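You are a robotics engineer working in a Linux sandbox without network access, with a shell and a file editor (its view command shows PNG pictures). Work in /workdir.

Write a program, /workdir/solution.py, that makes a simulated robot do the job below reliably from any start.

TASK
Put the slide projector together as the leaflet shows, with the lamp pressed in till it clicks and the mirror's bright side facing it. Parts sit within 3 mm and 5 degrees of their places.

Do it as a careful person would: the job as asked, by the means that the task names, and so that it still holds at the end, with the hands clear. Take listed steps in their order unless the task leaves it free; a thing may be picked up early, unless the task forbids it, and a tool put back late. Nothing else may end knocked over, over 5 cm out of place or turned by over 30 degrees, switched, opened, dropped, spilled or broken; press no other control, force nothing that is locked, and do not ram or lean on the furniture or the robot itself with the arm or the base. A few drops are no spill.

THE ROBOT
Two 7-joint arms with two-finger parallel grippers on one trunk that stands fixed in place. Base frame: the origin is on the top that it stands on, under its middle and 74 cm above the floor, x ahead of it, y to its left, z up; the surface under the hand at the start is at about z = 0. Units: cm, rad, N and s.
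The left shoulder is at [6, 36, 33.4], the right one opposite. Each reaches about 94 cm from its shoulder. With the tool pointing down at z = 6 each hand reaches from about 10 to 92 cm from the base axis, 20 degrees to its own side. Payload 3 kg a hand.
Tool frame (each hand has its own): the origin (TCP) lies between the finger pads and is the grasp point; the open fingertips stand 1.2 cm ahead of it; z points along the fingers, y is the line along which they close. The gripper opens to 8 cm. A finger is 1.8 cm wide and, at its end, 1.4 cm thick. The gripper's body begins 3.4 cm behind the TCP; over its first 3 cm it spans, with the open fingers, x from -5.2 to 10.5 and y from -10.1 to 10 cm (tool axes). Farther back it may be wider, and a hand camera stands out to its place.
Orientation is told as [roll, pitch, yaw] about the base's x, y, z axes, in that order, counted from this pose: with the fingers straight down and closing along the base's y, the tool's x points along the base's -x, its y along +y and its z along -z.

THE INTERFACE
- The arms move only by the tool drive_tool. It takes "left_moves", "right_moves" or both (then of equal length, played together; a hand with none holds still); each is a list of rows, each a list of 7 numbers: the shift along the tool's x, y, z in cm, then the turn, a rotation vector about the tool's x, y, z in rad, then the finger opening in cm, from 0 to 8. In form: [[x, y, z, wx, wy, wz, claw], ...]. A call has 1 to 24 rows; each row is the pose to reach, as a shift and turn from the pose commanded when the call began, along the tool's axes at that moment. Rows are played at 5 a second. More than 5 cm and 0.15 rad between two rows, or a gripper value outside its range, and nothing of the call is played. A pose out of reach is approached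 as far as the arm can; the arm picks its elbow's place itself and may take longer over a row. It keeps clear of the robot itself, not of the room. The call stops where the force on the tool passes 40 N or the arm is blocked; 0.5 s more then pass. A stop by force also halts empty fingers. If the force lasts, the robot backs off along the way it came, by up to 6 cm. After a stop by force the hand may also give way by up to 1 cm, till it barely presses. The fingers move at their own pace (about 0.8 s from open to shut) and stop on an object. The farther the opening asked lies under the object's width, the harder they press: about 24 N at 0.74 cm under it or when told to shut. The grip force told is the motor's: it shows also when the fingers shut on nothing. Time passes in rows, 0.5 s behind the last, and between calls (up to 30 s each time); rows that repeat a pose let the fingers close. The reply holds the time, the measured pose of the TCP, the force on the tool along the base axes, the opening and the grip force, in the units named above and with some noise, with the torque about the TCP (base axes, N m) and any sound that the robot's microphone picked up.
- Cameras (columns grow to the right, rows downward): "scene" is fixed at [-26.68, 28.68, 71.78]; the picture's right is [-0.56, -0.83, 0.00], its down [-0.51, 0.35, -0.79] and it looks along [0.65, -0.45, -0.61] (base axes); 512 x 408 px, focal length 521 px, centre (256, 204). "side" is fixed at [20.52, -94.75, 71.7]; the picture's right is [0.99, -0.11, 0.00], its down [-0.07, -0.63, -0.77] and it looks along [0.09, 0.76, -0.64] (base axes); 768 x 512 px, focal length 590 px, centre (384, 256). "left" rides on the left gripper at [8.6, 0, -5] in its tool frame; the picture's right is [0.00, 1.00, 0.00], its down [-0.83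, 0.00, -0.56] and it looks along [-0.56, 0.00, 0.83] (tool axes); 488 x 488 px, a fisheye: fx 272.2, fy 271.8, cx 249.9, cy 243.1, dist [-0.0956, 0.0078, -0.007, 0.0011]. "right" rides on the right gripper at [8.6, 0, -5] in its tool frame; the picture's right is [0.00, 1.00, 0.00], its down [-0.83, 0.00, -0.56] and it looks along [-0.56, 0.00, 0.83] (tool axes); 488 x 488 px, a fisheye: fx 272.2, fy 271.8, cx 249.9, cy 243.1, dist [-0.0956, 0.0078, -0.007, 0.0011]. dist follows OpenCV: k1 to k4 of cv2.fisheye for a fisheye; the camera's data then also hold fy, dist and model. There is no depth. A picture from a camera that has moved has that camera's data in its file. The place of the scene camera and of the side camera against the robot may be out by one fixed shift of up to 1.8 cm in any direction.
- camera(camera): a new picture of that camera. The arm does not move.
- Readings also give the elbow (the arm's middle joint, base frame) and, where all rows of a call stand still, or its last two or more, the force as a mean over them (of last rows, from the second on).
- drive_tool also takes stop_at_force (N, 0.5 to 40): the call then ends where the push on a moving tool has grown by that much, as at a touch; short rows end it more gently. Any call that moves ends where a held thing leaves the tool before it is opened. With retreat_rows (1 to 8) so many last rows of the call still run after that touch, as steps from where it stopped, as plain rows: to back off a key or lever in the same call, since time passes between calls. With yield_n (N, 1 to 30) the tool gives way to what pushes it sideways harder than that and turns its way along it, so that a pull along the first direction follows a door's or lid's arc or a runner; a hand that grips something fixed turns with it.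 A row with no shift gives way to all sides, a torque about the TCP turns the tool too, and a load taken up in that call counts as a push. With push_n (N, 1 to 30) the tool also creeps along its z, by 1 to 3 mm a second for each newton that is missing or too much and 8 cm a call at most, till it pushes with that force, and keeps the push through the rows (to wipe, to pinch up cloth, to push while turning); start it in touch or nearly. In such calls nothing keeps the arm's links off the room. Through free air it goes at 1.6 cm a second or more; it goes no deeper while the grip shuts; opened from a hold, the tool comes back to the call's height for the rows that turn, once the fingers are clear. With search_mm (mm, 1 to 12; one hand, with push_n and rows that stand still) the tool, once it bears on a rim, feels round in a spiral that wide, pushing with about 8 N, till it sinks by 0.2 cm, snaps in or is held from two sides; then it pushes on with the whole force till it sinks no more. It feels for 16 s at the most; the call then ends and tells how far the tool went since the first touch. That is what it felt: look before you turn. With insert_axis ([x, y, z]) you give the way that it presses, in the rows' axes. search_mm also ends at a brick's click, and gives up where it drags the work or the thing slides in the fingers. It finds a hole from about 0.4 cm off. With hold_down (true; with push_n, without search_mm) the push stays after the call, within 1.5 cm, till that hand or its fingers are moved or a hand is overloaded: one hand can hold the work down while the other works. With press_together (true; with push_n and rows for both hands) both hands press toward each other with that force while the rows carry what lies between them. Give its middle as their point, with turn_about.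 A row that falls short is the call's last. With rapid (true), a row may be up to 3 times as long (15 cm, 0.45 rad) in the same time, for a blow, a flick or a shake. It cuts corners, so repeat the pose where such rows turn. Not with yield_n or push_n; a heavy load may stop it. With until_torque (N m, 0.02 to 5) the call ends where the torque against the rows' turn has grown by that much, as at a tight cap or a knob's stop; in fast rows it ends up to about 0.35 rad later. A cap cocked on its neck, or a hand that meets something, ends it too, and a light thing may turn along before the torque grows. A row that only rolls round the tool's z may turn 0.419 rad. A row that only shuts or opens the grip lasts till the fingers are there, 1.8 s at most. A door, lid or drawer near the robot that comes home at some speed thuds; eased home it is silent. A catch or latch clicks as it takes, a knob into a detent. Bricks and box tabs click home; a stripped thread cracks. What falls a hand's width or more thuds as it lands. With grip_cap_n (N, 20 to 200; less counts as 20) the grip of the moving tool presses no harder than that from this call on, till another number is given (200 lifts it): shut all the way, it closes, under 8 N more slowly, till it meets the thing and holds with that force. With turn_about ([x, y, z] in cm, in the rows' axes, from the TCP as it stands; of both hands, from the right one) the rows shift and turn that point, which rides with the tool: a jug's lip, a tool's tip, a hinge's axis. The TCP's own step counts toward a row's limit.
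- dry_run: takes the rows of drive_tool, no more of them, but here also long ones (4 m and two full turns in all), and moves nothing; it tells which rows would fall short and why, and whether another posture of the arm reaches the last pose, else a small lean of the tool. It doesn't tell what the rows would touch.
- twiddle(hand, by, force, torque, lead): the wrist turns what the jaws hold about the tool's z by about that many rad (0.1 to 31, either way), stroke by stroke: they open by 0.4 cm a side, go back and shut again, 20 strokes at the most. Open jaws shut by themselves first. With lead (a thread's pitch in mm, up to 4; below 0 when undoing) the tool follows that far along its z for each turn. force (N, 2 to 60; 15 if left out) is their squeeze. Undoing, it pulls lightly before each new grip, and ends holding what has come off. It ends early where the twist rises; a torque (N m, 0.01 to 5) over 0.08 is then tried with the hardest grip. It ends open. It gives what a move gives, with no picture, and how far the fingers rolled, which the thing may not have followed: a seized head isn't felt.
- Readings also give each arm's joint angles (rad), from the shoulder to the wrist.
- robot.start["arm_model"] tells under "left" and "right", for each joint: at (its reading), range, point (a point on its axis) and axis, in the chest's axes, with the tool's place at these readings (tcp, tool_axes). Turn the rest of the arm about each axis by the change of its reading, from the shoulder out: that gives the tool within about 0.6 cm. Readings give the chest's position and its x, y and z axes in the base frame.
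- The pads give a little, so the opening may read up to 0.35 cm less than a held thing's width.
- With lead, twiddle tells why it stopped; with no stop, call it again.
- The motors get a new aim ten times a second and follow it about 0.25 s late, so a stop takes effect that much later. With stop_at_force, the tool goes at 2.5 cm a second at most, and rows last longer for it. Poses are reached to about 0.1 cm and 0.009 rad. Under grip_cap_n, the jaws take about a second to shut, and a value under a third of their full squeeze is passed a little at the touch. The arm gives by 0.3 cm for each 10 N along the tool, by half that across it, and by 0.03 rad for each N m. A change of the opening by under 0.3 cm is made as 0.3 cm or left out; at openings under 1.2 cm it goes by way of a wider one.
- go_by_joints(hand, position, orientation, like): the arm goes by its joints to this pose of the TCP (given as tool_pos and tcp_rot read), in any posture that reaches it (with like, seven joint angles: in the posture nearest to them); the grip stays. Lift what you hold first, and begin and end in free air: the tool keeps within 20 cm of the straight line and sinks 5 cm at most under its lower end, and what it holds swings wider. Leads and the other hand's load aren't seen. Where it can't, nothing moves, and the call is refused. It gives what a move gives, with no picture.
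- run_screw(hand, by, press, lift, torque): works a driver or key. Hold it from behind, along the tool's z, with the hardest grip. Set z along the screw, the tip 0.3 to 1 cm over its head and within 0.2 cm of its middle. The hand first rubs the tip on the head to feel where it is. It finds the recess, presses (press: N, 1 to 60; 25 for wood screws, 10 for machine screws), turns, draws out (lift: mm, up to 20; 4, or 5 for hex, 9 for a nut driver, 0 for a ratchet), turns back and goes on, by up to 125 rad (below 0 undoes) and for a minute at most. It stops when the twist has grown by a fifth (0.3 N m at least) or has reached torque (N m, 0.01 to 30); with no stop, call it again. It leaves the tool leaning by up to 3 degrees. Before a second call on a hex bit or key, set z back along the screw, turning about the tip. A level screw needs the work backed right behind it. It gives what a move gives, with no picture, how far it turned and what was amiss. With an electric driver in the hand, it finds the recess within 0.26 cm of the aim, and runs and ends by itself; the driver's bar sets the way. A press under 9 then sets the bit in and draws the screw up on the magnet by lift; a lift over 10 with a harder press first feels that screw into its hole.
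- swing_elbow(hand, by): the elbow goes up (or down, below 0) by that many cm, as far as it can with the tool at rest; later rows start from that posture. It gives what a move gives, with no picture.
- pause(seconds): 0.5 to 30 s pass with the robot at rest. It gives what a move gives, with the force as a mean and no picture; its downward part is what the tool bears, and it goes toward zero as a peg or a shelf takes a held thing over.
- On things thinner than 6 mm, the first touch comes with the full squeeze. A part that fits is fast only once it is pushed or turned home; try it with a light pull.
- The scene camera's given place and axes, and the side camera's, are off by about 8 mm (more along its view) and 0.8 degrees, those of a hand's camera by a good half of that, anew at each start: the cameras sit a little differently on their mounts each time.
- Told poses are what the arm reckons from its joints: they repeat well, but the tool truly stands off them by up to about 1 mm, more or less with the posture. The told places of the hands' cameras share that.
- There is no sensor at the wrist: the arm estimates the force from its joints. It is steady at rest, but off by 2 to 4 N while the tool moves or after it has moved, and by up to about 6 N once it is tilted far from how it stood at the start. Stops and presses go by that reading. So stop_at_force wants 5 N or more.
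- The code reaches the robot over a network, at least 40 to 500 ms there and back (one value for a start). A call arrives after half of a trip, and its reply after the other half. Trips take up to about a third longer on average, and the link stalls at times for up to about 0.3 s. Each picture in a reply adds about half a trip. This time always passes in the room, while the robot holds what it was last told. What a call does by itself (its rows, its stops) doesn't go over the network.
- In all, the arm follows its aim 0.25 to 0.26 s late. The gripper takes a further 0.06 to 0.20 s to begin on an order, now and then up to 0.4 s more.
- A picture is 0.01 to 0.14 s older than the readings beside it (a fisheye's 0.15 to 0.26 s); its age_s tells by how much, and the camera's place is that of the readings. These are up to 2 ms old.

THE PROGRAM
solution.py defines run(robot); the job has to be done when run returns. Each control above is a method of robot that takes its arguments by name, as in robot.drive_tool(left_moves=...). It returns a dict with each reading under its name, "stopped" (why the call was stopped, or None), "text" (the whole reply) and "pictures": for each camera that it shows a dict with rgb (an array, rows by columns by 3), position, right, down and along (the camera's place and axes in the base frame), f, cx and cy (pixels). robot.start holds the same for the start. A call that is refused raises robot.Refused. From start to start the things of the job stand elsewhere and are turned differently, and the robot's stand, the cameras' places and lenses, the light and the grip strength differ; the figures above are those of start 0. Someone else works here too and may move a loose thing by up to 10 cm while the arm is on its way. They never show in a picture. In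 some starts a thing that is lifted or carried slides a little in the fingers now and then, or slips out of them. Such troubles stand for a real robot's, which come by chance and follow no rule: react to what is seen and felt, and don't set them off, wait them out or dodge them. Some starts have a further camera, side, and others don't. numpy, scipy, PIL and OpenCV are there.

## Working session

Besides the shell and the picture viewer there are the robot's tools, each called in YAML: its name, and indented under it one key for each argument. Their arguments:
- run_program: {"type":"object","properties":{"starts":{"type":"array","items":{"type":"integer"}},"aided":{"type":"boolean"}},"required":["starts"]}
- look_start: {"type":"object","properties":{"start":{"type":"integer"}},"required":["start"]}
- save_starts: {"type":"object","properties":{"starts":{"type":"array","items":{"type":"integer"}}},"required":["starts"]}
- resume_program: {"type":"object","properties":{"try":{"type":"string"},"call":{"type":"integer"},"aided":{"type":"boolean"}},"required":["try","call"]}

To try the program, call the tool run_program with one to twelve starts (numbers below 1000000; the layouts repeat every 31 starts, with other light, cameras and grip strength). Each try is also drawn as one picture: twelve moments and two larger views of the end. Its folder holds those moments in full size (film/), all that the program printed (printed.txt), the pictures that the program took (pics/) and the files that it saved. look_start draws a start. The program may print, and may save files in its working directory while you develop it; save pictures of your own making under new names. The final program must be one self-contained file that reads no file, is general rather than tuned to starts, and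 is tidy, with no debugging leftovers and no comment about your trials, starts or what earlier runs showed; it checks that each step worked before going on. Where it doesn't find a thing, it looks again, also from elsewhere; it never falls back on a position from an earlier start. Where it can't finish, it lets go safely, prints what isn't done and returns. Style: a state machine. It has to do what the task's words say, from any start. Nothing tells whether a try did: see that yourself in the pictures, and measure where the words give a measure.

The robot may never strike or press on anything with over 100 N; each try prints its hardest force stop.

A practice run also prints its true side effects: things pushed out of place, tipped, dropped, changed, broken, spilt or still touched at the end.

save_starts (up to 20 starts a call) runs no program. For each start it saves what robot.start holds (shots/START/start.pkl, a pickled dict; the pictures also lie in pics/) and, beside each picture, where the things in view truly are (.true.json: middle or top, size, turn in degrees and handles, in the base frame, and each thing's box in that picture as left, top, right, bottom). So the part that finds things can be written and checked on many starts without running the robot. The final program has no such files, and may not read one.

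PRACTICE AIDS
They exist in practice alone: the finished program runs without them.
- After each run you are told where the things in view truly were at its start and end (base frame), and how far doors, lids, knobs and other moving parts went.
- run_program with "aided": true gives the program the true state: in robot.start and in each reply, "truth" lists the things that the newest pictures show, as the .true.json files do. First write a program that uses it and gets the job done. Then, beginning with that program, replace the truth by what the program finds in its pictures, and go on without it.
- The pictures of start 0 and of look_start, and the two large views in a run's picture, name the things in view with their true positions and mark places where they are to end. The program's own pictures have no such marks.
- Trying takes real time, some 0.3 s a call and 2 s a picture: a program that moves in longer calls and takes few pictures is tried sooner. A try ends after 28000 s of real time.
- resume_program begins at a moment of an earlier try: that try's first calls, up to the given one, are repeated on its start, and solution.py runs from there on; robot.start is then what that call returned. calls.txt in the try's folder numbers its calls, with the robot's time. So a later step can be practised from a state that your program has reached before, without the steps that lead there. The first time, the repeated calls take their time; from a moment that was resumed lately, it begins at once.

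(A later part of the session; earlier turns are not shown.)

```bash
cd /workdir && cat src/30_arm.py src/35_plan.py
```

```text
# --------------------------------------------------------------------------
# Moving an arm
# --------------------------------------------------------------------------

class Trouble(Exception):
    """A step went wrong; the job looks again and goes on."""


def robot_stand():
    """The mast between the arms, and their feet."""
    solids = [boxes((-5, 5, -5, 5, 0, 7), (-14, 6.8, -3.2, 3.2, 7, 9.5)),
              moved(shift(-0.2, 0, 9) @ turn(EY, -0.22), boxes((-2.2, 2.2, -2, 2, 0, 100)))]
    for y in (-36, 36):
        solids.append(moved(shift(y=y), boxes((-10, 6, -9.6, 9.6, 0, 4), (-8, 12, -6, 6, 0, 12))))
    return joined(solids)


STAND = robot_stand()
# The robot keeps its hands this far from the upright axes of its arms.
POSTS, POST_RADIUS = np.array([(6, y, z) for y in (-36, 36) for z in range(2, 24, 4)], float), 10.2
OPEN_HAND = hand_solid(8)
TABLE = boxes((-50, 120, -130, 80, -10, 0))
# The room around the table is not surveyed, so the arms stay within these bounds.
FENCE = joined([boxes((-90, 130, 47.5, 70, 0, 150), (-90, -34, -130, 70, 0, 150),
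                      (-90, 130, -130, -100, 0, 150), (88, 130, -130, 70, 0, 150))])
# Between tasks the hands keep above anything that may stand on the table.
ANY_PART = boxes((-20, 80, -100, 50, -10, 11))
SAFE_HEIGHT = 13.0
# The parts are light, and a part that catches on something then slides in the fingers before harm is done.
GRIP_FORCE = 25
PARKED = {'left': np.array([0.1, -0.45, 0.25, 2.1, 0.0, 1.45, 0.0]),
          'right': np.array([0.35, -0.7, -0.8, 2.1, -0.45, 1.55, -0.4])}


def drawn_off(T):
    """The tool 2 cm farther up, by a way on which open fingers do not brush what lies between them."""
    return pose(2 * unit(EZ - T[2, 1] * T[:3, 1])) @ T


class Arm:
    """One arm: its readings, its camera, and moves that keep clear of what is known."""

    def __init__(self, robot, side):
        self.robot, self.side = robot, side
        self.chain = Chain(side, robot.start)
        self.other = None
        self.opening = 8.0
        self.held, self.grip = None, None
        self.shunned = []
        self.random = np.random.default_rng(0)
        self.read(robot.start)
        self.aim = self.tool
        camera = robot.start['pictures'][side]
        self.told_mount = inv(self.tool) @ frame(camera['position'], camera['along'], camera['right'])
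        self.mount, self.wood = self.told_mount, WOOD

    def read(self, reply):
        get = lambda name: np.array(reply[f'{self.side}_{name}'], float)
        self.tool = pose(get('tool_pos'), Rotation.from_euler('xyz', get('tcp_rot')).as_matrix()) @ TOOL_DOWN
        self.joints, self.force = get('joint angles'), get('wrist_force')
        self.width = float(get('grip_width'))
        self.stopped, self.heard = reply.get('stopped') or '', reply.get('heard') or ''
        if self.held:
            self.held.pose = self.tool @ self.grip

    def check_held(self):
        if self.held and (self.width < 0.2 or 'left the tool' in self.stopped):
            raise Trouble('it has slipped out of the fingers')

    # Planning

    def solid(self, opening=None):
        """The hand and its load, in the tool frame."""
        load = [moved(self.grip, self.held.kind.solid)] if self.held else []
        return joined([hand_solid(self.width if opening is None else opening)] + load)

    def in_sight(self):
        """The parts of the robot that may stand in the way of this hand's camera."""
        hand = joined([moved(self.tool, hand_solid(self.width)), moved(self.other.tool, self.other.solid()), STAND])
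        balls = np.concatenate([self.chain.balls(self.joints)[:6], self.other.chain.balls(self.other.joints)])
        radii = np.r_[ARM_BALLS[:6, 4], ARM_BALLS[:, 4]]
        return joined([hand, (np.array([pose(ball) for ball in balls]), 0.9 * np.outer(radii, [1, 1, 1]))])

    def room(self, q, obstacles, solid=None, other=None):
        """Clearance of each posture, the other arm parked or as given; with a solid, the hand's too."""
        q = np.atleast_2d(q)
        other = PARKED[self.other.side] if other is None else other
        balls, others, radii = self.chain.balls(q), self.other.chain.balls(other), ARM_BALLS[:, 4]
        around = joined([obstacles, STAND, TABLE, FENCE, moved(self.other.chain.tool(other), OPEN_HAND)])
        gaps = (point_gaps(balls[:, 7:], around) - radii[7:]).min(1)
        apart = np.linalg.norm(balls[:, 7:, None] - others, axis=-1) - radii[7:, None] - radii
        gaps = np.minimum(gaps, apart.min((1, 2)) - 1)
        apart = np.linalg.norm(balls[:, 17:, None] - balls[:, None, :9], axis=-1) - radii[17:, None] - radii[:9]
        gaps = np.minimum(gaps, apart.min((1, 2)))
        tools = self.chain.tool(q)
        near = np.concatenate([balls[:, :10], np.broadcast_to(others, balls.shape)], 1)
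        near = (near - tools[:, None, :3, 3]) @ tools[:, :3, :3]
        gaps = np.minimum(gaps, (point_gaps(near, solid or OPEN_HAND) - np.r_[radii[:10], radii]).min(1) - 2.3)
        return np.minimum(gaps, box_gaps(tools, solid, around)) if solid else gaps

    def strain(self, q, near=None):
        """How awkward postures are: near a limit, twisted, stretched, shunned, or far from another."""
        slack = np.minimum(q - self.chain.low, self.chain.high - q)
        cost = (np.maximum(0.4 - slack, 0) ** 2).sum(-1) * 12 + 0.35 * q[..., 2] ** 2 + 0.1 * q[..., 4] ** 2
        cost += 0.3 * np.maximum(np.abs(q[..., 0]) - 1.3, 0) ** 2 + 4 * np.maximum(1.1 - q[..., 3], 0) ** 2
        cost += sum(4 * np.maximum(1 - np.linalg.norm(q - other, axis=-1) / 1.5, 0) for other in self.shunned)
        return cost if near is None else cost + 0.08 * ((q - near) ** 2).sum(-1)

    def trespass(self, T):
        """The cost of reaching over to the other arm's side, or in close to the robot's stand."""
        over = max(0, -np.sign(self.chain.shoulder[1]) * T[1, 3])
        return 0.06 * max(0, over - 10) + (0.1 + 0.04 * over) * max(0, 16 - T[0, 3])

    def ease(self, T, near=None):
        """The least cost of a tool pose, whatever is in the way."""
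        return self.strain(self.chain.postures(T, 80), near).min(initial=math.inf) + self.trespass(T)

    def posture_for(self, T, obstacles, near=None, solid=None):
        """(cost, posture) of the easiest clear posture at a tool pose, or None."""
        q = self.chain.postures(T)
        q = q[(self.chain.slack(q) > 0.06) & (q[:, 3] > 0.75)]
        if not len(q):
            return None
        cost = self.strain(q, near) + self.trespass(T)
        order = np.argsort(cost)
        order = order[np.unique((np.linspace(0, 1, 20) ** 2 * (len(order) - 1)).astype(int))]
        gaps = self.room(q[order], obstacles, solid)
        cost = np.where(gaps > 1.0, cost[order] + 0.4 * np.maximum(3.5 - gaps, 0), np.inf)
        best = np.argmin(cost)
        return (cost[best], q[order[best]]) if np.isfinite(cost[best]) else None

    def viewpoint(self, target, distance, obstacles, dislike=lambda camera: 0):
        """(cost, posture) that shows a point to the hand's camera from above, or None."""
        options = []
        for yaw, lean, roll, (scale, high) in itertools.product(
                np.arange(14) * math.tau / 14, (-0.15, 0.15, 0.45, 0.75), (0, -0.35, 0.35), ((1, 0.2), (1.35, 0.3))):
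            ray = scale * distance * np.array([0, -math.sin(high), math.cos(high)])
            T = pose(target) @ turn(EZ, yaw) @ turn(EY, lean) @ turn(EX, roll) @ TOOL_DOWN
            T = T @ pose(-apply(HAND_CAMERA, ray))
            camera = T @ HAND_CAMERA
            slant = 1 - unit(camera[:3, 3] - target)[2]
            options.append((dislike(camera) + 3 * (scale - 1) + 0.3 * abs(roll) + 3 * slant + (1 + camera[2, 2]), T))

        def weigh(T):
            sight = np.linspace(target, (T @ HAND_CAMERA)[:3, 3], 12)[3:]
            clear = point_gaps(sight, STAND).min() > 1
            return clear and self.posture_for(T, obstacles, self.joints, self.solid())

        return cheapest(options, weigh, lambda T: self.ease(T, self.joints), 10)

    def route(self, goal, obstacles):
        """Way points in joint space to a posture: straight, in a low arch, or else round about; or none."""
        ends, solid, other = np.array([self.joints, goal]), self.solid(), self.other.joints
        sink = min(0, box_gaps(self.chain.tool(ends), solid, ANY_PART).min() - 2)
        obstacles = joined([obstacles, moved(shift(z=sink), ANY_PART)])
        margin = min(2.0, self.room(ends, obstacles, solid, other).min() - 0.25)

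        def reach(a, b):
            """How far the arm gets from one posture toward another."""
            steps = np.linspace(a, b, 2 + int(np.abs(b - a).max() / 0.035))
            for first in range(0, len(steps), 16):
                blocked = np.flatnonzero(self.room(steps[first:first + 16], obstacles, solid, other) <= margin)
                if len(blocked):
                    return steps[max(0, first + blocked[0] - 3)]
            return b

        def free(a, b):
            return reach(a, b) is b

        if free(self.joints, goal):
            return [goal]
        parked = np.append(PARKED[self.side][:6], ends[:, 6].mean())
        arches = ([self.chain.follow(q, [shift(z=rise) @ self.chain.tool(q)]) for q in points]
                  for rise, points in itertools.product((3, 6, 10, 16), ([ends.mean(0)], ends)))
        arches = ([path[-1] for path in arch] for arch in arches if all(path is not None for path in arch))
        bends = ([q + s * (parked - q)] for s in (0.3, 0.6, 1) for q in np.linspace(*ends, 5)[1:4])
        for points in itertools.chain(arches, bends):
            path = [self.joints, *points, goal]
            if self.chain.slack(np.array(points)).min() > 0.05 and all(map(free, path, path[1:])):
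                return path[1:]
        path, short, at = self.detour(goal, reach), [], 0
        while at < len(path) - 1:
            at = next(n for n in range(len(path) - 1, at, -1) if n == at + 1 or free(path[at], path[n]))
            short.append(path[at])
        return short

    def detour(self, goal, reach):
        """Way points found by two random trees that grow toward each other, by joint moves and by tool moves."""
        trees = [[[self.joints]], [[goal]]]
        for k in range(1000):
            first, second = trees[::1 if k % 2 else -1]
            if k % 4 < 2:
                aim = self.joints + self.random.uniform() * (goal - self.joints)
                aim = aim + (0.15 + k / 1500) * self.random.uniform(-1, 1, 7) * [1, 1.5, 1, 1.5, 1.5, 1.5, 2]
                aim[:6] += self.random.uniform(0, 0.7) * (PARKED[self.side] - aim)[:6]
            else:
                tips = (first[n][-1] for n in self.random.integers(len(first), size=3))
                tip = max(tips, key=lambda q: np.linalg.norm(q - first[0][0]))
                path = self.chain.follow(tip, [pose(self.random.normal((3, 0, 2), 6)) @ self.chain.tool(tip)])
                aim = tip if path is None else path[-1]
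            aim = np.clip(aim, self.chain.low + 0.1, self.chain.high - 0.1)
            for tree in (first, second):
                branch = min(tree, key=lambda branch: np.linalg.norm(branch[-1] - aim))
                aim = reach(branch[-1], aim)
                tree.append([*branch, aim])
            if first[-1][-1] is second[-1][-1]:
                return trees[0][-1] + trees[1][-1][-2::-1]
        return []

    # Acting

    def travel(self, goal, obstacles):
        """Go by the joints to a posture; one that is not reached is shunned from then on."""
        path = [self.joints]
        for point in self.route(goal, obstacles):
            count = math.ceil((np.abs(point - path[-1]) / [0.9, 0.9, 0.9, 0.9, 1.2, 1.2, 2.4]).max() + 1e-9)
            path.extend(np.linspace(path[-1], point, count + 1)[1:])
        if not (path[1:] and all(map(self.go_by_joints, path, path[1:]))):
            self.aim = self.tool
            self.check_held()
            self.shunned.append(goal)
            raise Trouble(f'the {self.side} arm does not get through')

    def go_by_joints(self, begin, end, halvings=2):
        """Tell whether one stretch of a route was made; a refused one is halved, and in the end driven straight."""
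        T, middle = self.chain.tool(end), (begin + end) / 2
        angles = Rotation.from_matrix((T @ TOOL_DOWN)[:3, :3]).as_euler('xyz')
        try:
            self.read(self.robot.go_by_joints(hand=self.side, position=T[:3, 3].tolist(),
                                              orientation=angles.tolist(), like=end.tolist()))
        except self.robot.Refused:
            if not halvings:
                return self.drive(T)
            return self.go_by_joints(begin, middle, halvings - 1) and self.go_by_joints(middle, end, halvings - 1)
        self.aim = T
        return not self.stopped and gap(T, self.tool)[0] < 1

    def can_drive(self, poses):
        """Whether the robot itself finds the straight way through the poses within reach."""
        rows = [untwist(inv(self.aim) @ T).tolist() + [self.opening] for T in poses]
        return 'would fall short' not in self.robot.dry_run(**{f'{self.side}_moves': rows})['text']

    def drive(self, goal, opening=None, step=3.0, rest=0, give=1.0, **options):
        """Move the tool straight to a pose; tell whether it got there, within the give allowed."""
        if opening is not None:
            self.opening = float(opening)
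        while True:
            x = untwist(inv(self.aim) @ goal)
            count = max(1, math.ceil(max(np.linalg.norm(x[:3]) / step, np.linalg.norm(x[3:]) / 0.12)))
            rows = [(x * min(k, count) / count).tolist() + [self.opening] for k in range(1, count + rest + 1)][:24]
            self.read(self.robot.drive_tool(**{f'{self.side}_moves': rows}, **options))
            self.aim = self.aim @ twist(np.array(rows[-1][:6]))
            if self.stopped or gap(self.aim, self.tool)[0] > give:
                self.aim = self.tool
                return False
            if count <= 24:
                return True

    def set_jaws(self, opening, force=GRIP_FORCE):
        self.drive(self.aim, opening, rest=2, grip_cap_n=force)

    def feel_down(self):
        """Press the load down, feeling round for its seat."""
        self.drive(self.aim, rest=1, push_n=14, search_mm=4, insert_axis=(-self.aim[2, :3]).tolist())
        self.aim = self.tool

    def clearance(self):
        """The height of the lowest point of the hand and its load."""
        return box_gaps(self.tool[None], self.solid(), TABLE, far=100)[0]

    def rise(self):
        """Go straight up to the safe height."""
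        if self.clearance() < SAFE_HEIGHT - 1:
            self.drive(shift(z=SAFE_HEIGHT - self.clearance()) @ self.aim, step=1)

    def let_go(self, opening):
        self.held = None
        self.set_jaws(opening)
        self.drive(drawn_off(self.aim), step=1)

    def lay_down(self):
        """Go straight down till the load or the hand touches, let go and rise again."""
        self.drive(shift(z=-self.clearance()) @ self.aim, step=0.5, stop_at_force=6)
        self.let_go(min(8, self.width + 2))
        self.rise()

    def look(self):
        """A picture from the hand's camera, taken at rest."""
        self.drive(self.aim)
        picture = self.robot.camera(camera=self.side)['pictures'][self.side]
        return View(self, picture)


# --------------------------------------------------------------------------
# Choosing an arm, a grasp and the ways in and out
# --------------------------------------------------------------------------

Move = collections.namedtuple('Move', 'arm grasp take put target final', defaults=[True])


class Way(collections.namedtuple('Way', 'posture poses opening hand')):
    """A posture above a part, the tool's poses from there down to it, the jaws' opening and the room they take."""

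    @property
    def empty_handed(self):
        """The poses for the hand without the part."""
        return [self.poses[0], drawn_off(self.poses[-1]), self.poses[-1]]

    def moved_to(self, T):
        return self._replace(poses=[pose(P[:3, 3] - self.poses[-1][:3, 3]) @ T for P in self.poses])


class Planner:
    """Plans how to bring one part from a pose to one of some targets."""

    def __init__(self, arms, kind, obstacles, failures):
        self.arms, self.kind, self.obstacles, self.failures = arms, kind, obstacles, failures
        self.around = joined([obstacles, STAND, TABLE, FENCE])
        self.grasps = self.usable(kind.grasps)
        self.puts = {}

    def usable(self, grasps):
        """The grasps in which the hand's body is clear of the part and its camera shows it; end on costs more."""
        tools = np.array([grasp.pose for grasp in grasps])
        eyes = (tools @ HAND_CAMERA)[:, :3, 3]
        clear = box_gaps(tools, tuple(part[6:] for part in OPEN_HAND), self.kind.solid, 1) > 0.2
        clear &= point_gaps(eyes, self.kind.solid) > 4
        end_on = np.maximum(0.8 - np.arccos(np.abs(unit(eyes)[:, 2])), 0) * self.kind.round
        return [grasp._replace(cost=grasp.cost + (4 if grasp.rough else 12) * blind)
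                for grasp, fits, blind in zip(grasps, clear, end_on) if fits and (grasp.rough or blind < 0.38)]

    def crowding(self, tools, hand):
        """The cost of how near the hand comes to things at each pose; inf where it can't be."""
        cost = np.full(len(tools), np.inf)
        index = np.flatnonzero(tools[:, 2, 2] < -0.25)
        fingers = box_gaps(tools[index], tuple(part[:6] for part in hand), self.around, 0.6)
        index, fingers = index[fingers > 0.15], fingers[fingers > 0.15]
        body = box_gaps(tools[index], tuple(part[6:] for part in hand), self.around, 1.5)
        posts = (POSTS - tools[index, None, :3, 3]) @ tools[index, :3, :3]
        clear = (body > 0.3) & (point_gaps(posts, hand).min(1, initial=np.inf) > POST_RADIUS)
        cost[index] = np.where(clear, 2 * np.maximum(0.35 - fingers, 0) + 1.2 * (1.5 - body) ** 2, np.inf)
        return cost

    def mistrust(self, arm, tools):
        """The cost of tool poses that are like those at which this arm has failed."""
        cost = np.zeros(len(tools))
        for failed_arm, T, weight in self.failures:
            unlike = np.linalg.norm((tools - T)[:, :3] * (1.5, 1.5, 1.5, 0.3), axis=(1, 2))
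            cost += weight * (failed_arm is arm) * np.maximum(1 - unlike, 0)
        return cost

    def still_clear(self, way):
        """Whether the hand keeps off everything along a way, with the part or without."""
        tools = [between(A, B, s) for poses in (way.poses, way.empty_handed)
                 for A, B in zip(poses, poses[1:]) for s in (0.25, 0.5, 0.75, 1)]
        return box_gaps(np.array(tools), way.hand, self.around, 1).min() > 0.03

    def way(self, arm, at, grasp, opening, slants):
        """(cost, way) for the tool to come down to the part at a pose from a clear posture above, or None."""
        T, load = at @ grasp.pose, moved(inv(grasp.pose), self.kind.solid)
        posture = arm.posture_for(T, self.obstacles)
        if posture is None:
            return None
        hand = hand_solid(grasp.width, opening)
        rise = max(6, SAFE_HEIGHT - apply(at, self.kind.shape.corners)[:, 2].min())
        for slant in slants:
            poses = [shift(z=2) @ T, pose(2 * EZ + (rise - 2) * unit((1 - slant) * EZ - slant * T[:3, 2])) @ T]
            path = arm.chain.follow(posture[1], poses)
            if path is None or arm.chain.slack(path).min() < 0.05 or arm.room(path, self.obstacles).min() < 0.7:
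                continue
            gaps = box_gaps(np.array([*arm.chain.tool(path), drawn_off(T)]), hand, self.around)
            if gaps.min() > 0.2 and arm.room(path[-1], self.obstacles, joined([hand, load])).min() > 0.7:
                return posture[0] + arm.strain(path[-1]) + 0.3 * slant, Way(path[-1], [*poses[::-1], T], opening, hand)
        return None

    def put(self, arm, grasp, targets):
        """(cost, (way, target)) for the best of the targets, each given with a cost, or None."""
        key = arm.side, id(grasp), id(targets)
        if targets and key not in self.puts:
            costs, poses = (np.array(column) for column in zip(*targets))
            tools, options = poses @ grasp.pose, []
            for spare in (1.0, 0.5):
                opening = min(8, grasp.width + spare)
                total = costs + self.crowding(tools, hand_solid(grasp.width, opening))
                total += 1 - spare + 2 * tools[:, 2, 1] ** 2 + 0.6 * (1 + tools[:, 2, 2])
                options += [(cost, (target, opening)) for cost, target in zip(total, poses)]

            def weigh(option):
                target, opening = option
                way = self.way(arm, target, grasp, opening, (0,))
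                return way and (way[0], (way[1], target))

            best = cheapest(options, weigh, lambda option: arm.ease(option[0] @ grasp.pose), 3)
            self.puts[key] = best, grasp, targets  # keeping both keeps their ids unique
        return self.puts[key][0] if targets else None

    def move(self, T, targets, rough=(), patience=20):
        """(cost, move) from the part's pose T, by a proper grasp or one of the rough ones; or None."""
        spins = self.kind.twins if self.kind.round else [np.eye(4)]
        takes = [(grasp, T @ spin) for grasp in self.grasps if not grasp.rough for spin in spins]
        takes += [(grasp, T) for grasp in rough]
        options = []
        for width, spare in itertools.product({grasp.width for grasp, _ in takes}, (1.8, 0.9)):
            group = [take for take in takes if take[0].width == width]
            tools = np.array([at @ grasp.pose for grasp, at in group])
            opening = min(8, width + spare)
            costs = self.crowding(tools, hand_solid(width, opening)) + [grasp.cost for grasp, _ in group]
            costs += 1.8 - spare + 4 * tools[:, 2, 1] ** 2 + 0.6 * (1 + tools[:, 2, 2])
            options += [(cost, (arm, grasp, at, opening)) for arm in self.arms
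                        for cost, (grasp, at) in zip(costs + self.mistrust(arm, tools), group)]

        def weigh(option):
            arm, grasp, at, opening = option
            take = self.way(arm, at, grasp, opening, (0, 0.5, 1))
            put = take and self.put(arm, grasp, targets)
            return put and (take[0] + put[0], Move(arm, grasp, take[1], *put[1]))

        return cheapest(options, weigh, lambda option: option[0].ease(option[2] @ option[1].pose), patience)

    def rests(self, spots):
        """Poses in which the part can be laid down on the spots."""
        poses = np.array([flat(*spot, yaw) @ rest for spot in spots for yaw in np.arange(8) * math.tau / 8
                          for rest in self.kind.rests[:1 if self.kind.round else None]])
        return poses[box_gaps(poses, self.kind.solid, self.obstacles) > 2]

    def stops(self, targets, spots):
        """The rests from which one move reaches a target, each with the cost of that move."""
        onward = [(self.move(rest, targets, patience=3), rest) for rest in self.rests(spots)]
        return [(move[0], rest) for move, rest in onward if move]

    def rough(self, count):
        """Grasps that are only good for shifting the part; a round part has them at random."""
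        drawn = rough_holds(*self.kind.bulk, count, self.arms[0].random) if self.kind.bulk else []
        return [grasp for grasp in self.grasps if grasp.rough] + (drawn and self.usable(drawn))

    def relay(self, T, targets, spots):
        """(cost, move) that lays the part down on a spot one or two moves from a target, or None."""
        for _ in range(2):
            targets = self.stops(targets, spots)
            nearer = [(cost + 0.015 * gap(T, rest)[0], rest) for cost, rest in targets]
            for count in (600, 12000) if nearer else ():
                best = self.move(T, nearer, self.rough(count))
                if best:
                    return best[0], best[1]._replace(final=False)
        return None
```

```bash
cd /workdir && cat src/40_job.py
```

```text
# --------------------------------------------------------------------------
# The job: a state machine. Each state is a method that returns the next one.
# --------------------------------------------------------------------------

# Until the leaflet is found, the arms keep out of where it may stand.
ANY_LEAFLET = boxes((36, 80, -60, 20, 0, 28))
OVERVIEWS = {'left': ((33, 18, 0), (33, -6, 0)), 'right': ((33, -56, 0), (33, -30, 0))}
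SURVEY_HEIGHTS = (44, 47, 50, 53)
TOUCH_FORCE = 8
PRESS_FORCE = 34
# A step is given up after so many states, a trouble counting for several.
STATES_PER_STEP, TROUBLE_WEIGHT = 320, 8
VAIN_SEARCHES = 6
LOOKS_PER_GRIP = 10
# The barrel's groove leaves little play, so each further attempt aims a little otherwise along the bed.
GROOVE_AIMS = (0, 0.12, -0.12, 0.24, -0.24)


class Job:

    def __init__(self, robot):
        self.robot = robot
        self.arms = Arm(robot, 'left'), Arm(robot, 'right')
        self.arms[0].other, self.arms[1].other = self.arms[::-1]
        self.scene, self.views, self.bed = Scene(), [], None
        self.fitted = [None] * len(STEPS)
        self.part, self.move, self.seat = None, None, None
        self.looks, self.clicked, self.vain_searches = 0, False, 0
        self.failures, self.bed_sought = [], set()
        self.groove_aims, self.survey_heights = itertools.cycle(GROOVE_AIMS), itertools.cycle(SURVEY_HEIGHTS)

    def run(self):
        state, spent = self.survey, collections.Counter()
        while state and spent[self.step] < STATES_PER_STEP and self.vain_searches < VAIN_SEARCHES:
            spent[self.step] += TROUBLE_WEIGHT if state == self.recover else 1
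            try:
                state = state()
            except (Trouble, self.robot.Refused) as trouble:
                print(f'{self.kind.name if self.bed else "survey"}: {trouble}')
                state = self.recover
        if state:
            self.give_up()

    @property
    def step(self):
        """The first step of the leaflet that isn't done, else the last."""
        return next((k for k, part in enumerate(self.fitted) if not part), len(STEPS) - 1)

    @property
    def kind(self):
        return STEPS[self.step][0]

    # Helpers

    def travel(self, arm, posture, obstacles=None):
        """Park the other arm, then go to a posture."""
        if obstacles is None:
            obstacles = self.scene.obstacles(arm.held, arm.other.held)
        if np.abs(arm.other.joints - PARKED[arm.other.side]).max() > 0.1:
            arm.other.travel(PARKED[arm.other.side], obstacles)
        arm.travel(posture, obstacles)

    def look(self, arm):
        """A view from where the arm is; the last ten are kept."""
        self.views = [*self.views[-9:], arm.look()]
        return self.views[-1]

    def look_at(self, point, distance, arms=None, dislike=lambda camera: 0, obstacles=None):
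        """A view of a point by the arm that gets there most easily."""
        if obstacles is None:
            obstacles = self.scene.obstacles(*(arm.held for arm in self.arms))
        options = [(arm.viewpoint(np.array(point, float), distance, joined([obstacles, ANY_PART]), dislike), arm)
                   for arm in arms or self.arms]
        options = [(*found, arm) for found, arm in options if found]
        if not options:
            raise Trouble('there is no place to look from')
        _, posture, arm = min(options, key=lambda option: option[0])
        self.travel(arm, posture, obstacles)
        return self.look(arm)

    def afresh(self, camera):
        """Dislike of the places that the last views were taken from."""
        return sum(0.4 * max(0, 12 - gap(camera, view.pose)[0]) for view in self.views[-3:])

    def planner(self, part, *left_out):
        return Planner(self.arms, part.kind, self.scene.obstacles(part, *left_out), self.failures)

    def places(self, part):
        """The part's poses in the projector, each with a cost."""
        goal = next(goal for (kind, goal), done in zip(STEPS, self.fitted) if kind is part.kind and not done)
        return [(0, self.bed.pose @ goal @ twin) for twin in part.kind.twins]

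    def spots(self, *left_out):
        return self.scene.clear_spots(self.scene.obstacles(*left_out), self.bed.pose)

    def plan(self, part, *left_out):
        """The best move for a part, to its place or else to a better spot; None if there is none."""
        planner, places = self.planner(part, *left_out), self.places(part)
        options = [planner.move(part.pose, places)]
        if not options[0] or options[0][0] > 8:
            relay = planner.relay(part.pose, places, self.spots(part))
            options.append(relay and (relay[0] + 3, relay[1]))
        return min(filter(None, options), key=lambda option: option[0], default=(0, None))[1]

    def sits_right(self, part, goal, views):
        """Whether the views show a part in its place; None where they don't show the part clearly."""
        others, slack = self.scene.others(part), 2.5 if part.kind is LAMP else 1
        matcher = Matcher(part.kind.shape, views, others)
        there = matcher.settle(goal, slack * np.array([0.06, 0.06, 0.04, 0.01, 0.01, 0.01]))
        near = matcher.best_near([goal, shift(z=1.5) @ goal], [0.4, 0.4, 0.6, 0.08, 0.08, 0.05])
        T, merit = there if there[1] > 0.92 * near[1] else near
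        if merit < 0.8 * LEAST_MERIT:
            return None
        distance, angle = misfit(part.kind, T, goal)
        right = distance < 0.3 * slack and angle < 0.065 * slack
        if part.kind is BARREL and near[0][2, 2] < -0.03:  # its collar rides on the edge of the groove
            T, right = near[0], False
        if part.kind is MIRROR and sum(bright_side(T, view, others) for view in views) < -0.2:
            T, right = T @ HALF_TURN, False
        part.pose = goal if right else squared(part.kind, T)
        return right

    def check_place(self, step, part, view):
        """Raise a trouble unless a part is seen in its place; a doubt is settled with views from other sides."""
        place, views = STEPS[step][1], [view]
        while not (right := self.sits_right(part, self.bed.pose @ place, views)) and len(views) < 3:
            views.append(self.look_at(apply(self.bed.pose, place[:3, 3]), 18, dislike=self.afresh))
            self.scene.follow_bed(views)
        if not right:
            part.fitted, self.fitted[step], self.part = False, None, part
            if right is None:
                self.scene.things.remove(part)
            raise Trouble('it does not sit in its place')

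    # States: finding things

    def survey(self):
        """Look over the table with both hands, and find the leaflet and the bed."""
        for arm in self.arms:
            arm.drive(shift(z=max(0, 37 - arm.tool[2, 3])) @ arm.aim, step=4.5)
        self.scene, self.views, height = Scene(), [], next(self.survey_heights)
        for arm in self.arms:
            for point in OVERVIEWS[arm.side]:
                toward = lambda camera: 3 * np.linalg.norm(unit(camera[:3, 3] - point) - (0.3, 0, 0.95))
                self.look_at(point, height, [arm], toward, ANY_LEAFLET)
        if not (self.scene.find(LEAFLET, self.views) and self.scene.find(BED, self.views)):
            self.vain_searches += 1
            raise Trouble('the leaflet or the bed is not in sight')
        return self.calibrate

    def calibrate(self):
        """Look at the bed from several sides: that tells how it stands and how each camera sits."""
        (leaflet, bed), overviews = self.scene.things, list(self.views)
        near = {arm: [] for arm in self.arms[::-1]}
        for arm, views in near.items():
            alike = lambda camera: sum(4 * max(0, 1.4 - gap(camera, view.pose)[1]) ** 2 for view in views)
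            while len(views) < 3:
                views.append(self.look_at(bed.pose[:3, 3] + 3 * EZ, 22, [arm], alike))

        def fit(arm, T):
            arm.mount, spread = arm.told_mount, [1, 1, 0.01, 0.001, 0.001, 0.1]
            T, _ = refine(BED.shape, T, near[arm], [leaflet], spread, reaches=(14, 10, 6, 4), calibrate=True)
            views = [view for view in self.views if view.arm is arm]
            return refine(BED.shape, T, views, [leaflet], spread, reaches=(4, 2.5, 1.5, 1.5), calibrate=True)

        start = max(bed.pose, bed.pose @ HALF_TURN, key=lambda T: sum(fit(arm, T)[1] for arm in self.arms))
        poses, qualities = zip(*(fit(arm, start) for arm in self.arms))
        if min(qualities) < 0.3 or gap(*poses)[0] > 0.6:
            raise Trouble('the bed does not fit the pictures')
        bed.pose = between(*poses, 0.5)
        leaflet.pose, _ = refine(LEAFLET.shape, leaflet.pose, overviews, [bed], [1, 1, 0.1, 0.005, 0.005, 0.05],
                                 reaches=(6, 4, 2.5, 1.5))
        self.bed, self.views = bed, overviews
        return self.take_stock

    def take_stock(self):
        """Find the parts and their boards in the overviews."""
        find = lambda kind, area=WORK_AREA: self.scene.find(kind, self.views, area)
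        find(HOOD)
        plates = [plate.pose[:3, 3] for plate in map(find, (MIRROR, FILTER, CARRIER)) if plate]
        if plates:
            for kind, radius in ((CONDENSER, 15), (CONDENSER, 15), (GLASS_BOARD, 9)):
                find(kind, around(np.mean(plates, axis=0), radius))
        for kind in (HOOD_BOARD, BARREL, LAMP):
            find(kind)
        return self.choose

    def seek(self):
        """Look for the missing part, first where it was last, then all over; a find must hold from a second side."""
        lost = self.part and self.part.kind is self.kind and not self.part.fitted
        points = [self.part.pose[:3, 3] * (1, 1, 0)] * 2 if lost else []
        points += [self.bed.pose[:3, 3] + (x, y, 0) for y in (25, 0, -25, 45, -45) for x in (10, -8)]
        views = []
        for point in points:
            views = [*views[-1:], self.look_at(point, 28, dislike=self.afresh)]
            self.scene.update(views[-1])
            found = self.scene.find(self.kind, views, around(point, 24), True, 0.85 * LEAST_MERIT)
            if found:
                try:
                    closer = self.look_at(found.pose[:3, 3], 18, dislike=self.afresh)
                finally:
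                    self.scene.things.remove(found)
                if self.scene.follow(found, [*views, closer]):
                    self.scene.things.append(found)
                    return self.choose
        self.vain_searches += 1
        raise Trouble('it is nowhere to be seen')

    # States: planning

    def choose(self):
        """Take up the next step of the leaflet, and plan the move for its part."""
        if all(self.fitted):
            return self.review
        parts = self.scene.loose(self.kind)
        if len(parts) < sum(kind is self.kind and not done for (kind, _), done in zip(STEPS, self.fitted)):
            return self.seek
        for self.part in parts:
            self.move = self.plan(self.part)
            if self.move:
                return self.approach
        return self.make_room

    def make_room(self):
        """No grasp reaches the part: set a neighbour aside, or else have a closer look."""
        neighbours = [thing for thing in self.scene.loose() if 0 < gap(thing.pose, self.part.pose)[0] < 18]
        for neighbour in sorted(neighbours, key=lambda thing: gap(thing.pose, self.part.pose)[0]):
            if self.plan(self.part, neighbour):
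                relay = self.planner(neighbour).relay(neighbour.pose, self.places(neighbour), self.spots())
                if relay:
                    self.part, self.move = neighbour, relay[1]
                    return self.approach
        self.scene.update(self.look_at(self.part.pose[:3, 3], 18, dislike=self.afresh), self.part)
        raise Trouble('no grasp reaches it')

    def replan(self):
        """The part has shifted in the fingers: plan its way down for the grip as it is now."""
        arm, planner, places = self.move.arm, self.planner(self.part), self.places(self.part)
        grasp = Grasp(inv(arm.grip), arm.width, 0, self.move.grasp.rough)
        put = self.move.final and planner.put(arm, grasp, places)
        final = bool(put)
        spots = self.spots(self.part)
        spun = lambda targets: [(cost, T @ twin) for cost, T in targets for twin in self.part.kind.twins]
        put = (put or planner.put(arm, grasp, spun(planner.stops(places, spots)))
               or planner.put(arm, grasp, spun((0, rest) for rest in planner.rests(spots))))
        if not put:
            return self.set_down
        self.move = Move(arm, grasp, None, *put[1], final)
        return self.carry

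    # States: moving a part

    def approach(self):
        """Go above the part and look whether the plan still holds."""
        arm, take, before = self.move.arm, self.move.take, self.part.pose
        self.travel(arm, take.posture)
        arm.set_jaws(take.opening)
        self.scene.update(self.look(arm), self.part)
        if self.part not in self.scene.things:
            raise Trouble('it is no longer where it was')
        distance, angle = gap(before, self.part.pose)
        take = take.moved_to(self.part.pose @ inv(before) @ take.poses[-1])
        if distance > 1.5 or angle > 0.3 or not self.planner(self.part).still_clear(take):
            raise Trouble('it lies otherwise than planned for')
        if not arm.can_drive(take.poses):
            self.failures.append((arm, take.poses[-1], 10))
            raise Trouble('the arm does not reach that grasp')
        self.move = self.move._replace(take=take)
        return self.grasp

    def grasp(self):
        """Go down, shut the jaws, check the width and lift."""
        arm, grasp, (hover, above, contact) = self.move.arm, self.move.grasp, self.move.take.poses
        self.failures.append((arm, contact, 2))
        arm.drive(hover)
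        down = all(arm.drive(T, step=step, stop_at_force=TOUCH_FORCE)
                   for T, step in ((drawn_off(contact), 0.5), (contact, 0.25)))
        if not down and gap(arm.tool, contact)[0] > 0.5:
            arm.drive(hover, step=1)
            raise Trouble('the hand met something on its way down')
        arm.set_jaws(0)
        least = min(grasp.width, 0.6 * self.part.kind.girth) if grasp.rough else grasp.width
        if not least - 0.4 < arm.width < grasp.width + 0.6:
            arm.let_go(self.move.take.opening)
            arm.drive(hover)
            self.scene.things.remove(self.part)
            raise Trouble('the jaws missed it')
        lag = (inv(arm.tool) @ contact)[:3, 3] * (1, 0, 1)
        arm.held, arm.grip, self.looks = self.part, pose(lag) @ inv(grasp.pose), 0
        if not (arm.drive(above, step=1) and arm.drive(hover, step=2)):
            raise Trouble('the lift was stopped')
        return self.check_grip

    def check_grip(self):
        """See how the part sits in the fingers, and go on with the plan if it still holds."""
        arm, put = self.move.arm, self.move.put
        view = self.look(arm)
        arm.check_held()
        self.looks += 1
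        if self.looks > LOOKS_PER_GRIP or not self.scene.follow_held(view, self.move.grasp.rough, self.looks > 2):
            return self.set_down
        contact = self.move.target @ inv(arm.grip)
        distance, angle = gap(contact, put.poses[-1])
        if distance > 1 or angle > 0.2 or not self.planner(self.part).still_clear(put.moved_to(contact)):
            return self.replan
        if np.abs(arm.joints - put.posture).max() > 0.25:
            return self.carry
        self.seat = self.move.target
        return self.line_up if self.move.final else self.lower

    def line_up(self):
        """By the view from right above, see that the bed is still there and correct the aim across it."""
        view, bed, others = self.views[-1], self.bed.pose, self.scene.others(self.bed)
        sideways = [0.003, 0.15, 0.003, 0.0003, 0.0003, 0.001]
        T, quality = refine(BED.shape, bed, [view], others, sideways, bed, (4, 3, 2, 1.5))
        if quality > 0.3:
            self.seat = T @ inv(bed) @ self.seat
        lost = quality < 0.16 and len(view.outline(BED.shape, bed, others)[0]) > 30
        if lost and self.step not in self.bed_sought:
            return self.find_bed
        if self.part.kind is BARREL:
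            self.seat = self.seat @ shift(z=next(self.groove_aims))
        return self.lower

    def find_bed(self):
        """The bed may have been shifted: look at it with the free hand, then plan the held part's way anew."""
        arm = self.move.arm
        self.bed_sought.add(self.step)
        arm.rise()
        views = [self.look_at(self.bed.pose[:3, 3], distance, [arm.other], self.afresh) for distance in (36, 27, 27)]
        self.scene.follow_bed(views, anywhere=True)
        return self.replan

    def carry(self):
        self.travel(self.move.arm, self.move.put.posture)
        return self.check_grip

    def seated(self):
        """Whether the held part has come down as far as it should."""
        return -0.35 < self.part.pose[2, 3] - self.seat[2, 3] < (0.55 if self.part.kind is LAMP else 0.3)

    def lower(self):
        """Lower the part till it rests."""
        arm = self.move.arm
        contact = self.seat @ inv(arm.grip)
        arm.drive(shift(z=arm.tool[2, 3] - contact[2, 3]) @ contact, step=0.5)
        for height, step in ((4, 0.45), (2.9, 0.25), (-0.6, 0.2)):
            if not arm.drive(shift(z=height) @ contact, step=step, stop_at_force=TOUCH_FORCE):
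                break
            arm.aim = arm.tool  # the next stretch then makes up for what the arm lags behind
        self.clicked = self.part.kind is LAMP and 'snap' in arm.heard
        arm.check_held()
        sure = self.seated() and self.part.kind is not BARREL
        return self.release if sure or not self.move.final else self.feel

    def feel(self):
        """The part may have slid in the fingers, or sit on a rim beside its seat: look, then feel for the seat.

        The barrel would only tip under the push, so it is lifted and aimed anew instead.
        """
        arm = self.move.arm
        self.scene.follow_held(self.look(arm), rough=False, known=True)
        aside = np.linalg.norm((self.part.pose - self.seat)[:2, 3])
        if aside > 0.45 or misfit(self.part.kind, self.part.pose, self.seat)[1] > 0.1:
            raise Trouble('it has shifted in the fingers')
        if not self.seated() and self.part.kind is not BARREL:
            arm.feel_down()
            self.clicked = self.part.kind is LAMP and 'snap' in arm.heard
        arm.check_held()
        if self.seated():
            return self.release
        if self.looks > 3 and self.step not in self.bed_sought:
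            return self.find_bed
        raise Trouble('it does not go in')

    def release(self):
        """Let go and draw the hand back."""
        arm, put = self.move.arm, self.move.put
        hover = shift(z=put.poses[0][2, 3] - arm.tool[2, 3]) @ arm.aim
        arm.let_go(put.opening)
        arm.drive(hover, step=1.5)
        self.part.pose = squared(self.part.kind, self.move.target)
        return self.inspect if self.move.final else self.choose

    def set_down(self):
        """The grip is of no use: lower the part onto the bare table, however it hangs, and let go."""
        arm = self.move.arm
        obstacles = self.scene.obstacles(self.part)
        tools = [pose((*spot[:2], SAFE_HEIGHT + 8)) @ spin @ pose(rotation=arm.tool[:3, :3])
                 for spot in self.spots(self.part) for spin in SPINS[::3]]
        postures = [arm.posture_for(T, obstacles, arm.joints, arm.solid()) for T in tools]
        if any(postures):
            self.travel(arm, min(filter(None, postures), key=lambda option: option[0])[1])
        arm.lay_down()
        self.scene.things.remove(self.part)
        raise Trouble('it hung badly and was laid down')

    # States: checking

    def inspect(self):
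        """See that the part has stayed in its place."""
        self.check_place(self.step, self.part, self.look(self.move.arm))
        return self.press if self.kind is LAMP and not self.clicked else self.advance

    def press(self):
        """Press the lamp with the shut fingertips, harder and harder, till it clicks."""
        planner, tip = self.planner(self.part), Grasp(frame((0, 0, 4.53), -EZ, EX), 0, 0)
        options = [(*put, arm) for arm in self.arms for put in [planner.put(arm, tip, self.places(self.part))] if put]
        if not options:
            raise Trouble('no hand gets at it to press')
        _, (way, _), arm = min(options, key=lambda option: option[0])
        hover, above, contact = way.poses
        self.travel(arm, way.posture)
        arm.set_jaws(0, force=200)
        arm.drive(above, step=1.5)
        unloaded, offset, free = arm.force[2], 0.8 * EZ, True
        while free and not self.clicked and offset[2] > -3 and arm.force[2] - unloaded < PRESS_FORCE:
            offset = offset + np.r_[np.clip((contact - arm.tool)[:2, 3], -0.1, 0.1), -0.2]
            free = arm.drive(pose(offset) @ contact, step=0.5, rest=2, give=4)
            self.clicked = 'snap' in arm.heard
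        home = arm.tool[2, 3] - contact[2, 3] < 0.1
        arm.drive(above, step=1)
        arm.drive(hover)
        if not (self.clicked or home):
            raise Trouble('it did not click')
        return self.advance

    def advance(self):
        print(f'{self.kind.name}: fitted')
        self.part.fitted, self.fitted[self.step] = True, self.part
        return self.choose

    def review(self):
        """A last look at the parts that are in sight."""
        view = self.look_at(apply(self.bed.pose, (5, 0, 7)), 22)
        for step, part in enumerate(self.fitted):
            if part.kind in (HOOD, CARRIER, BARREL):
                self.check_place(step, part, view)
        return self.finish

    # States: troubles and the end

    def recover(self):
        """After a trouble: lift the hands, then go on with a part that is still held or plan afresh."""
        if not self.bed:
            return self.survey
        for arm in self.arms:
            if arm.held:
                arm.set_jaws(0)
                if arm.width < 0.2:
                    self.scene.things.remove(arm.held)
                    arm.held = None
            arm.rise()
        return self.check_grip if any(arm.held for arm in self.arms) else self.choose

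    def finish(self):
        self.park()
        print('The projector is assembled.')

    def give_up(self):
        """Lay down what is held, draw back and tell what is left."""
        with contextlib.suppress(Trouble):
            if any(arm.held for arm in self.arms):
                self.set_down()
        for arm in self.arms:
            if arm.held:
                arm.lay_down()
        self.park()
        print('Not done:', ', '.join(kind.name for (kind, _), part in zip(STEPS, self.fitted) if not part))

    def park(self):
        for arm in self.arms:
            arm.rise()
        with contextlib.suppress(Trouble):
            self.travel(self.arms[0], PARKED['left'], None if self.bed else ANY_LEAFLET)


def run(robot):
    Job(robot).run()
```

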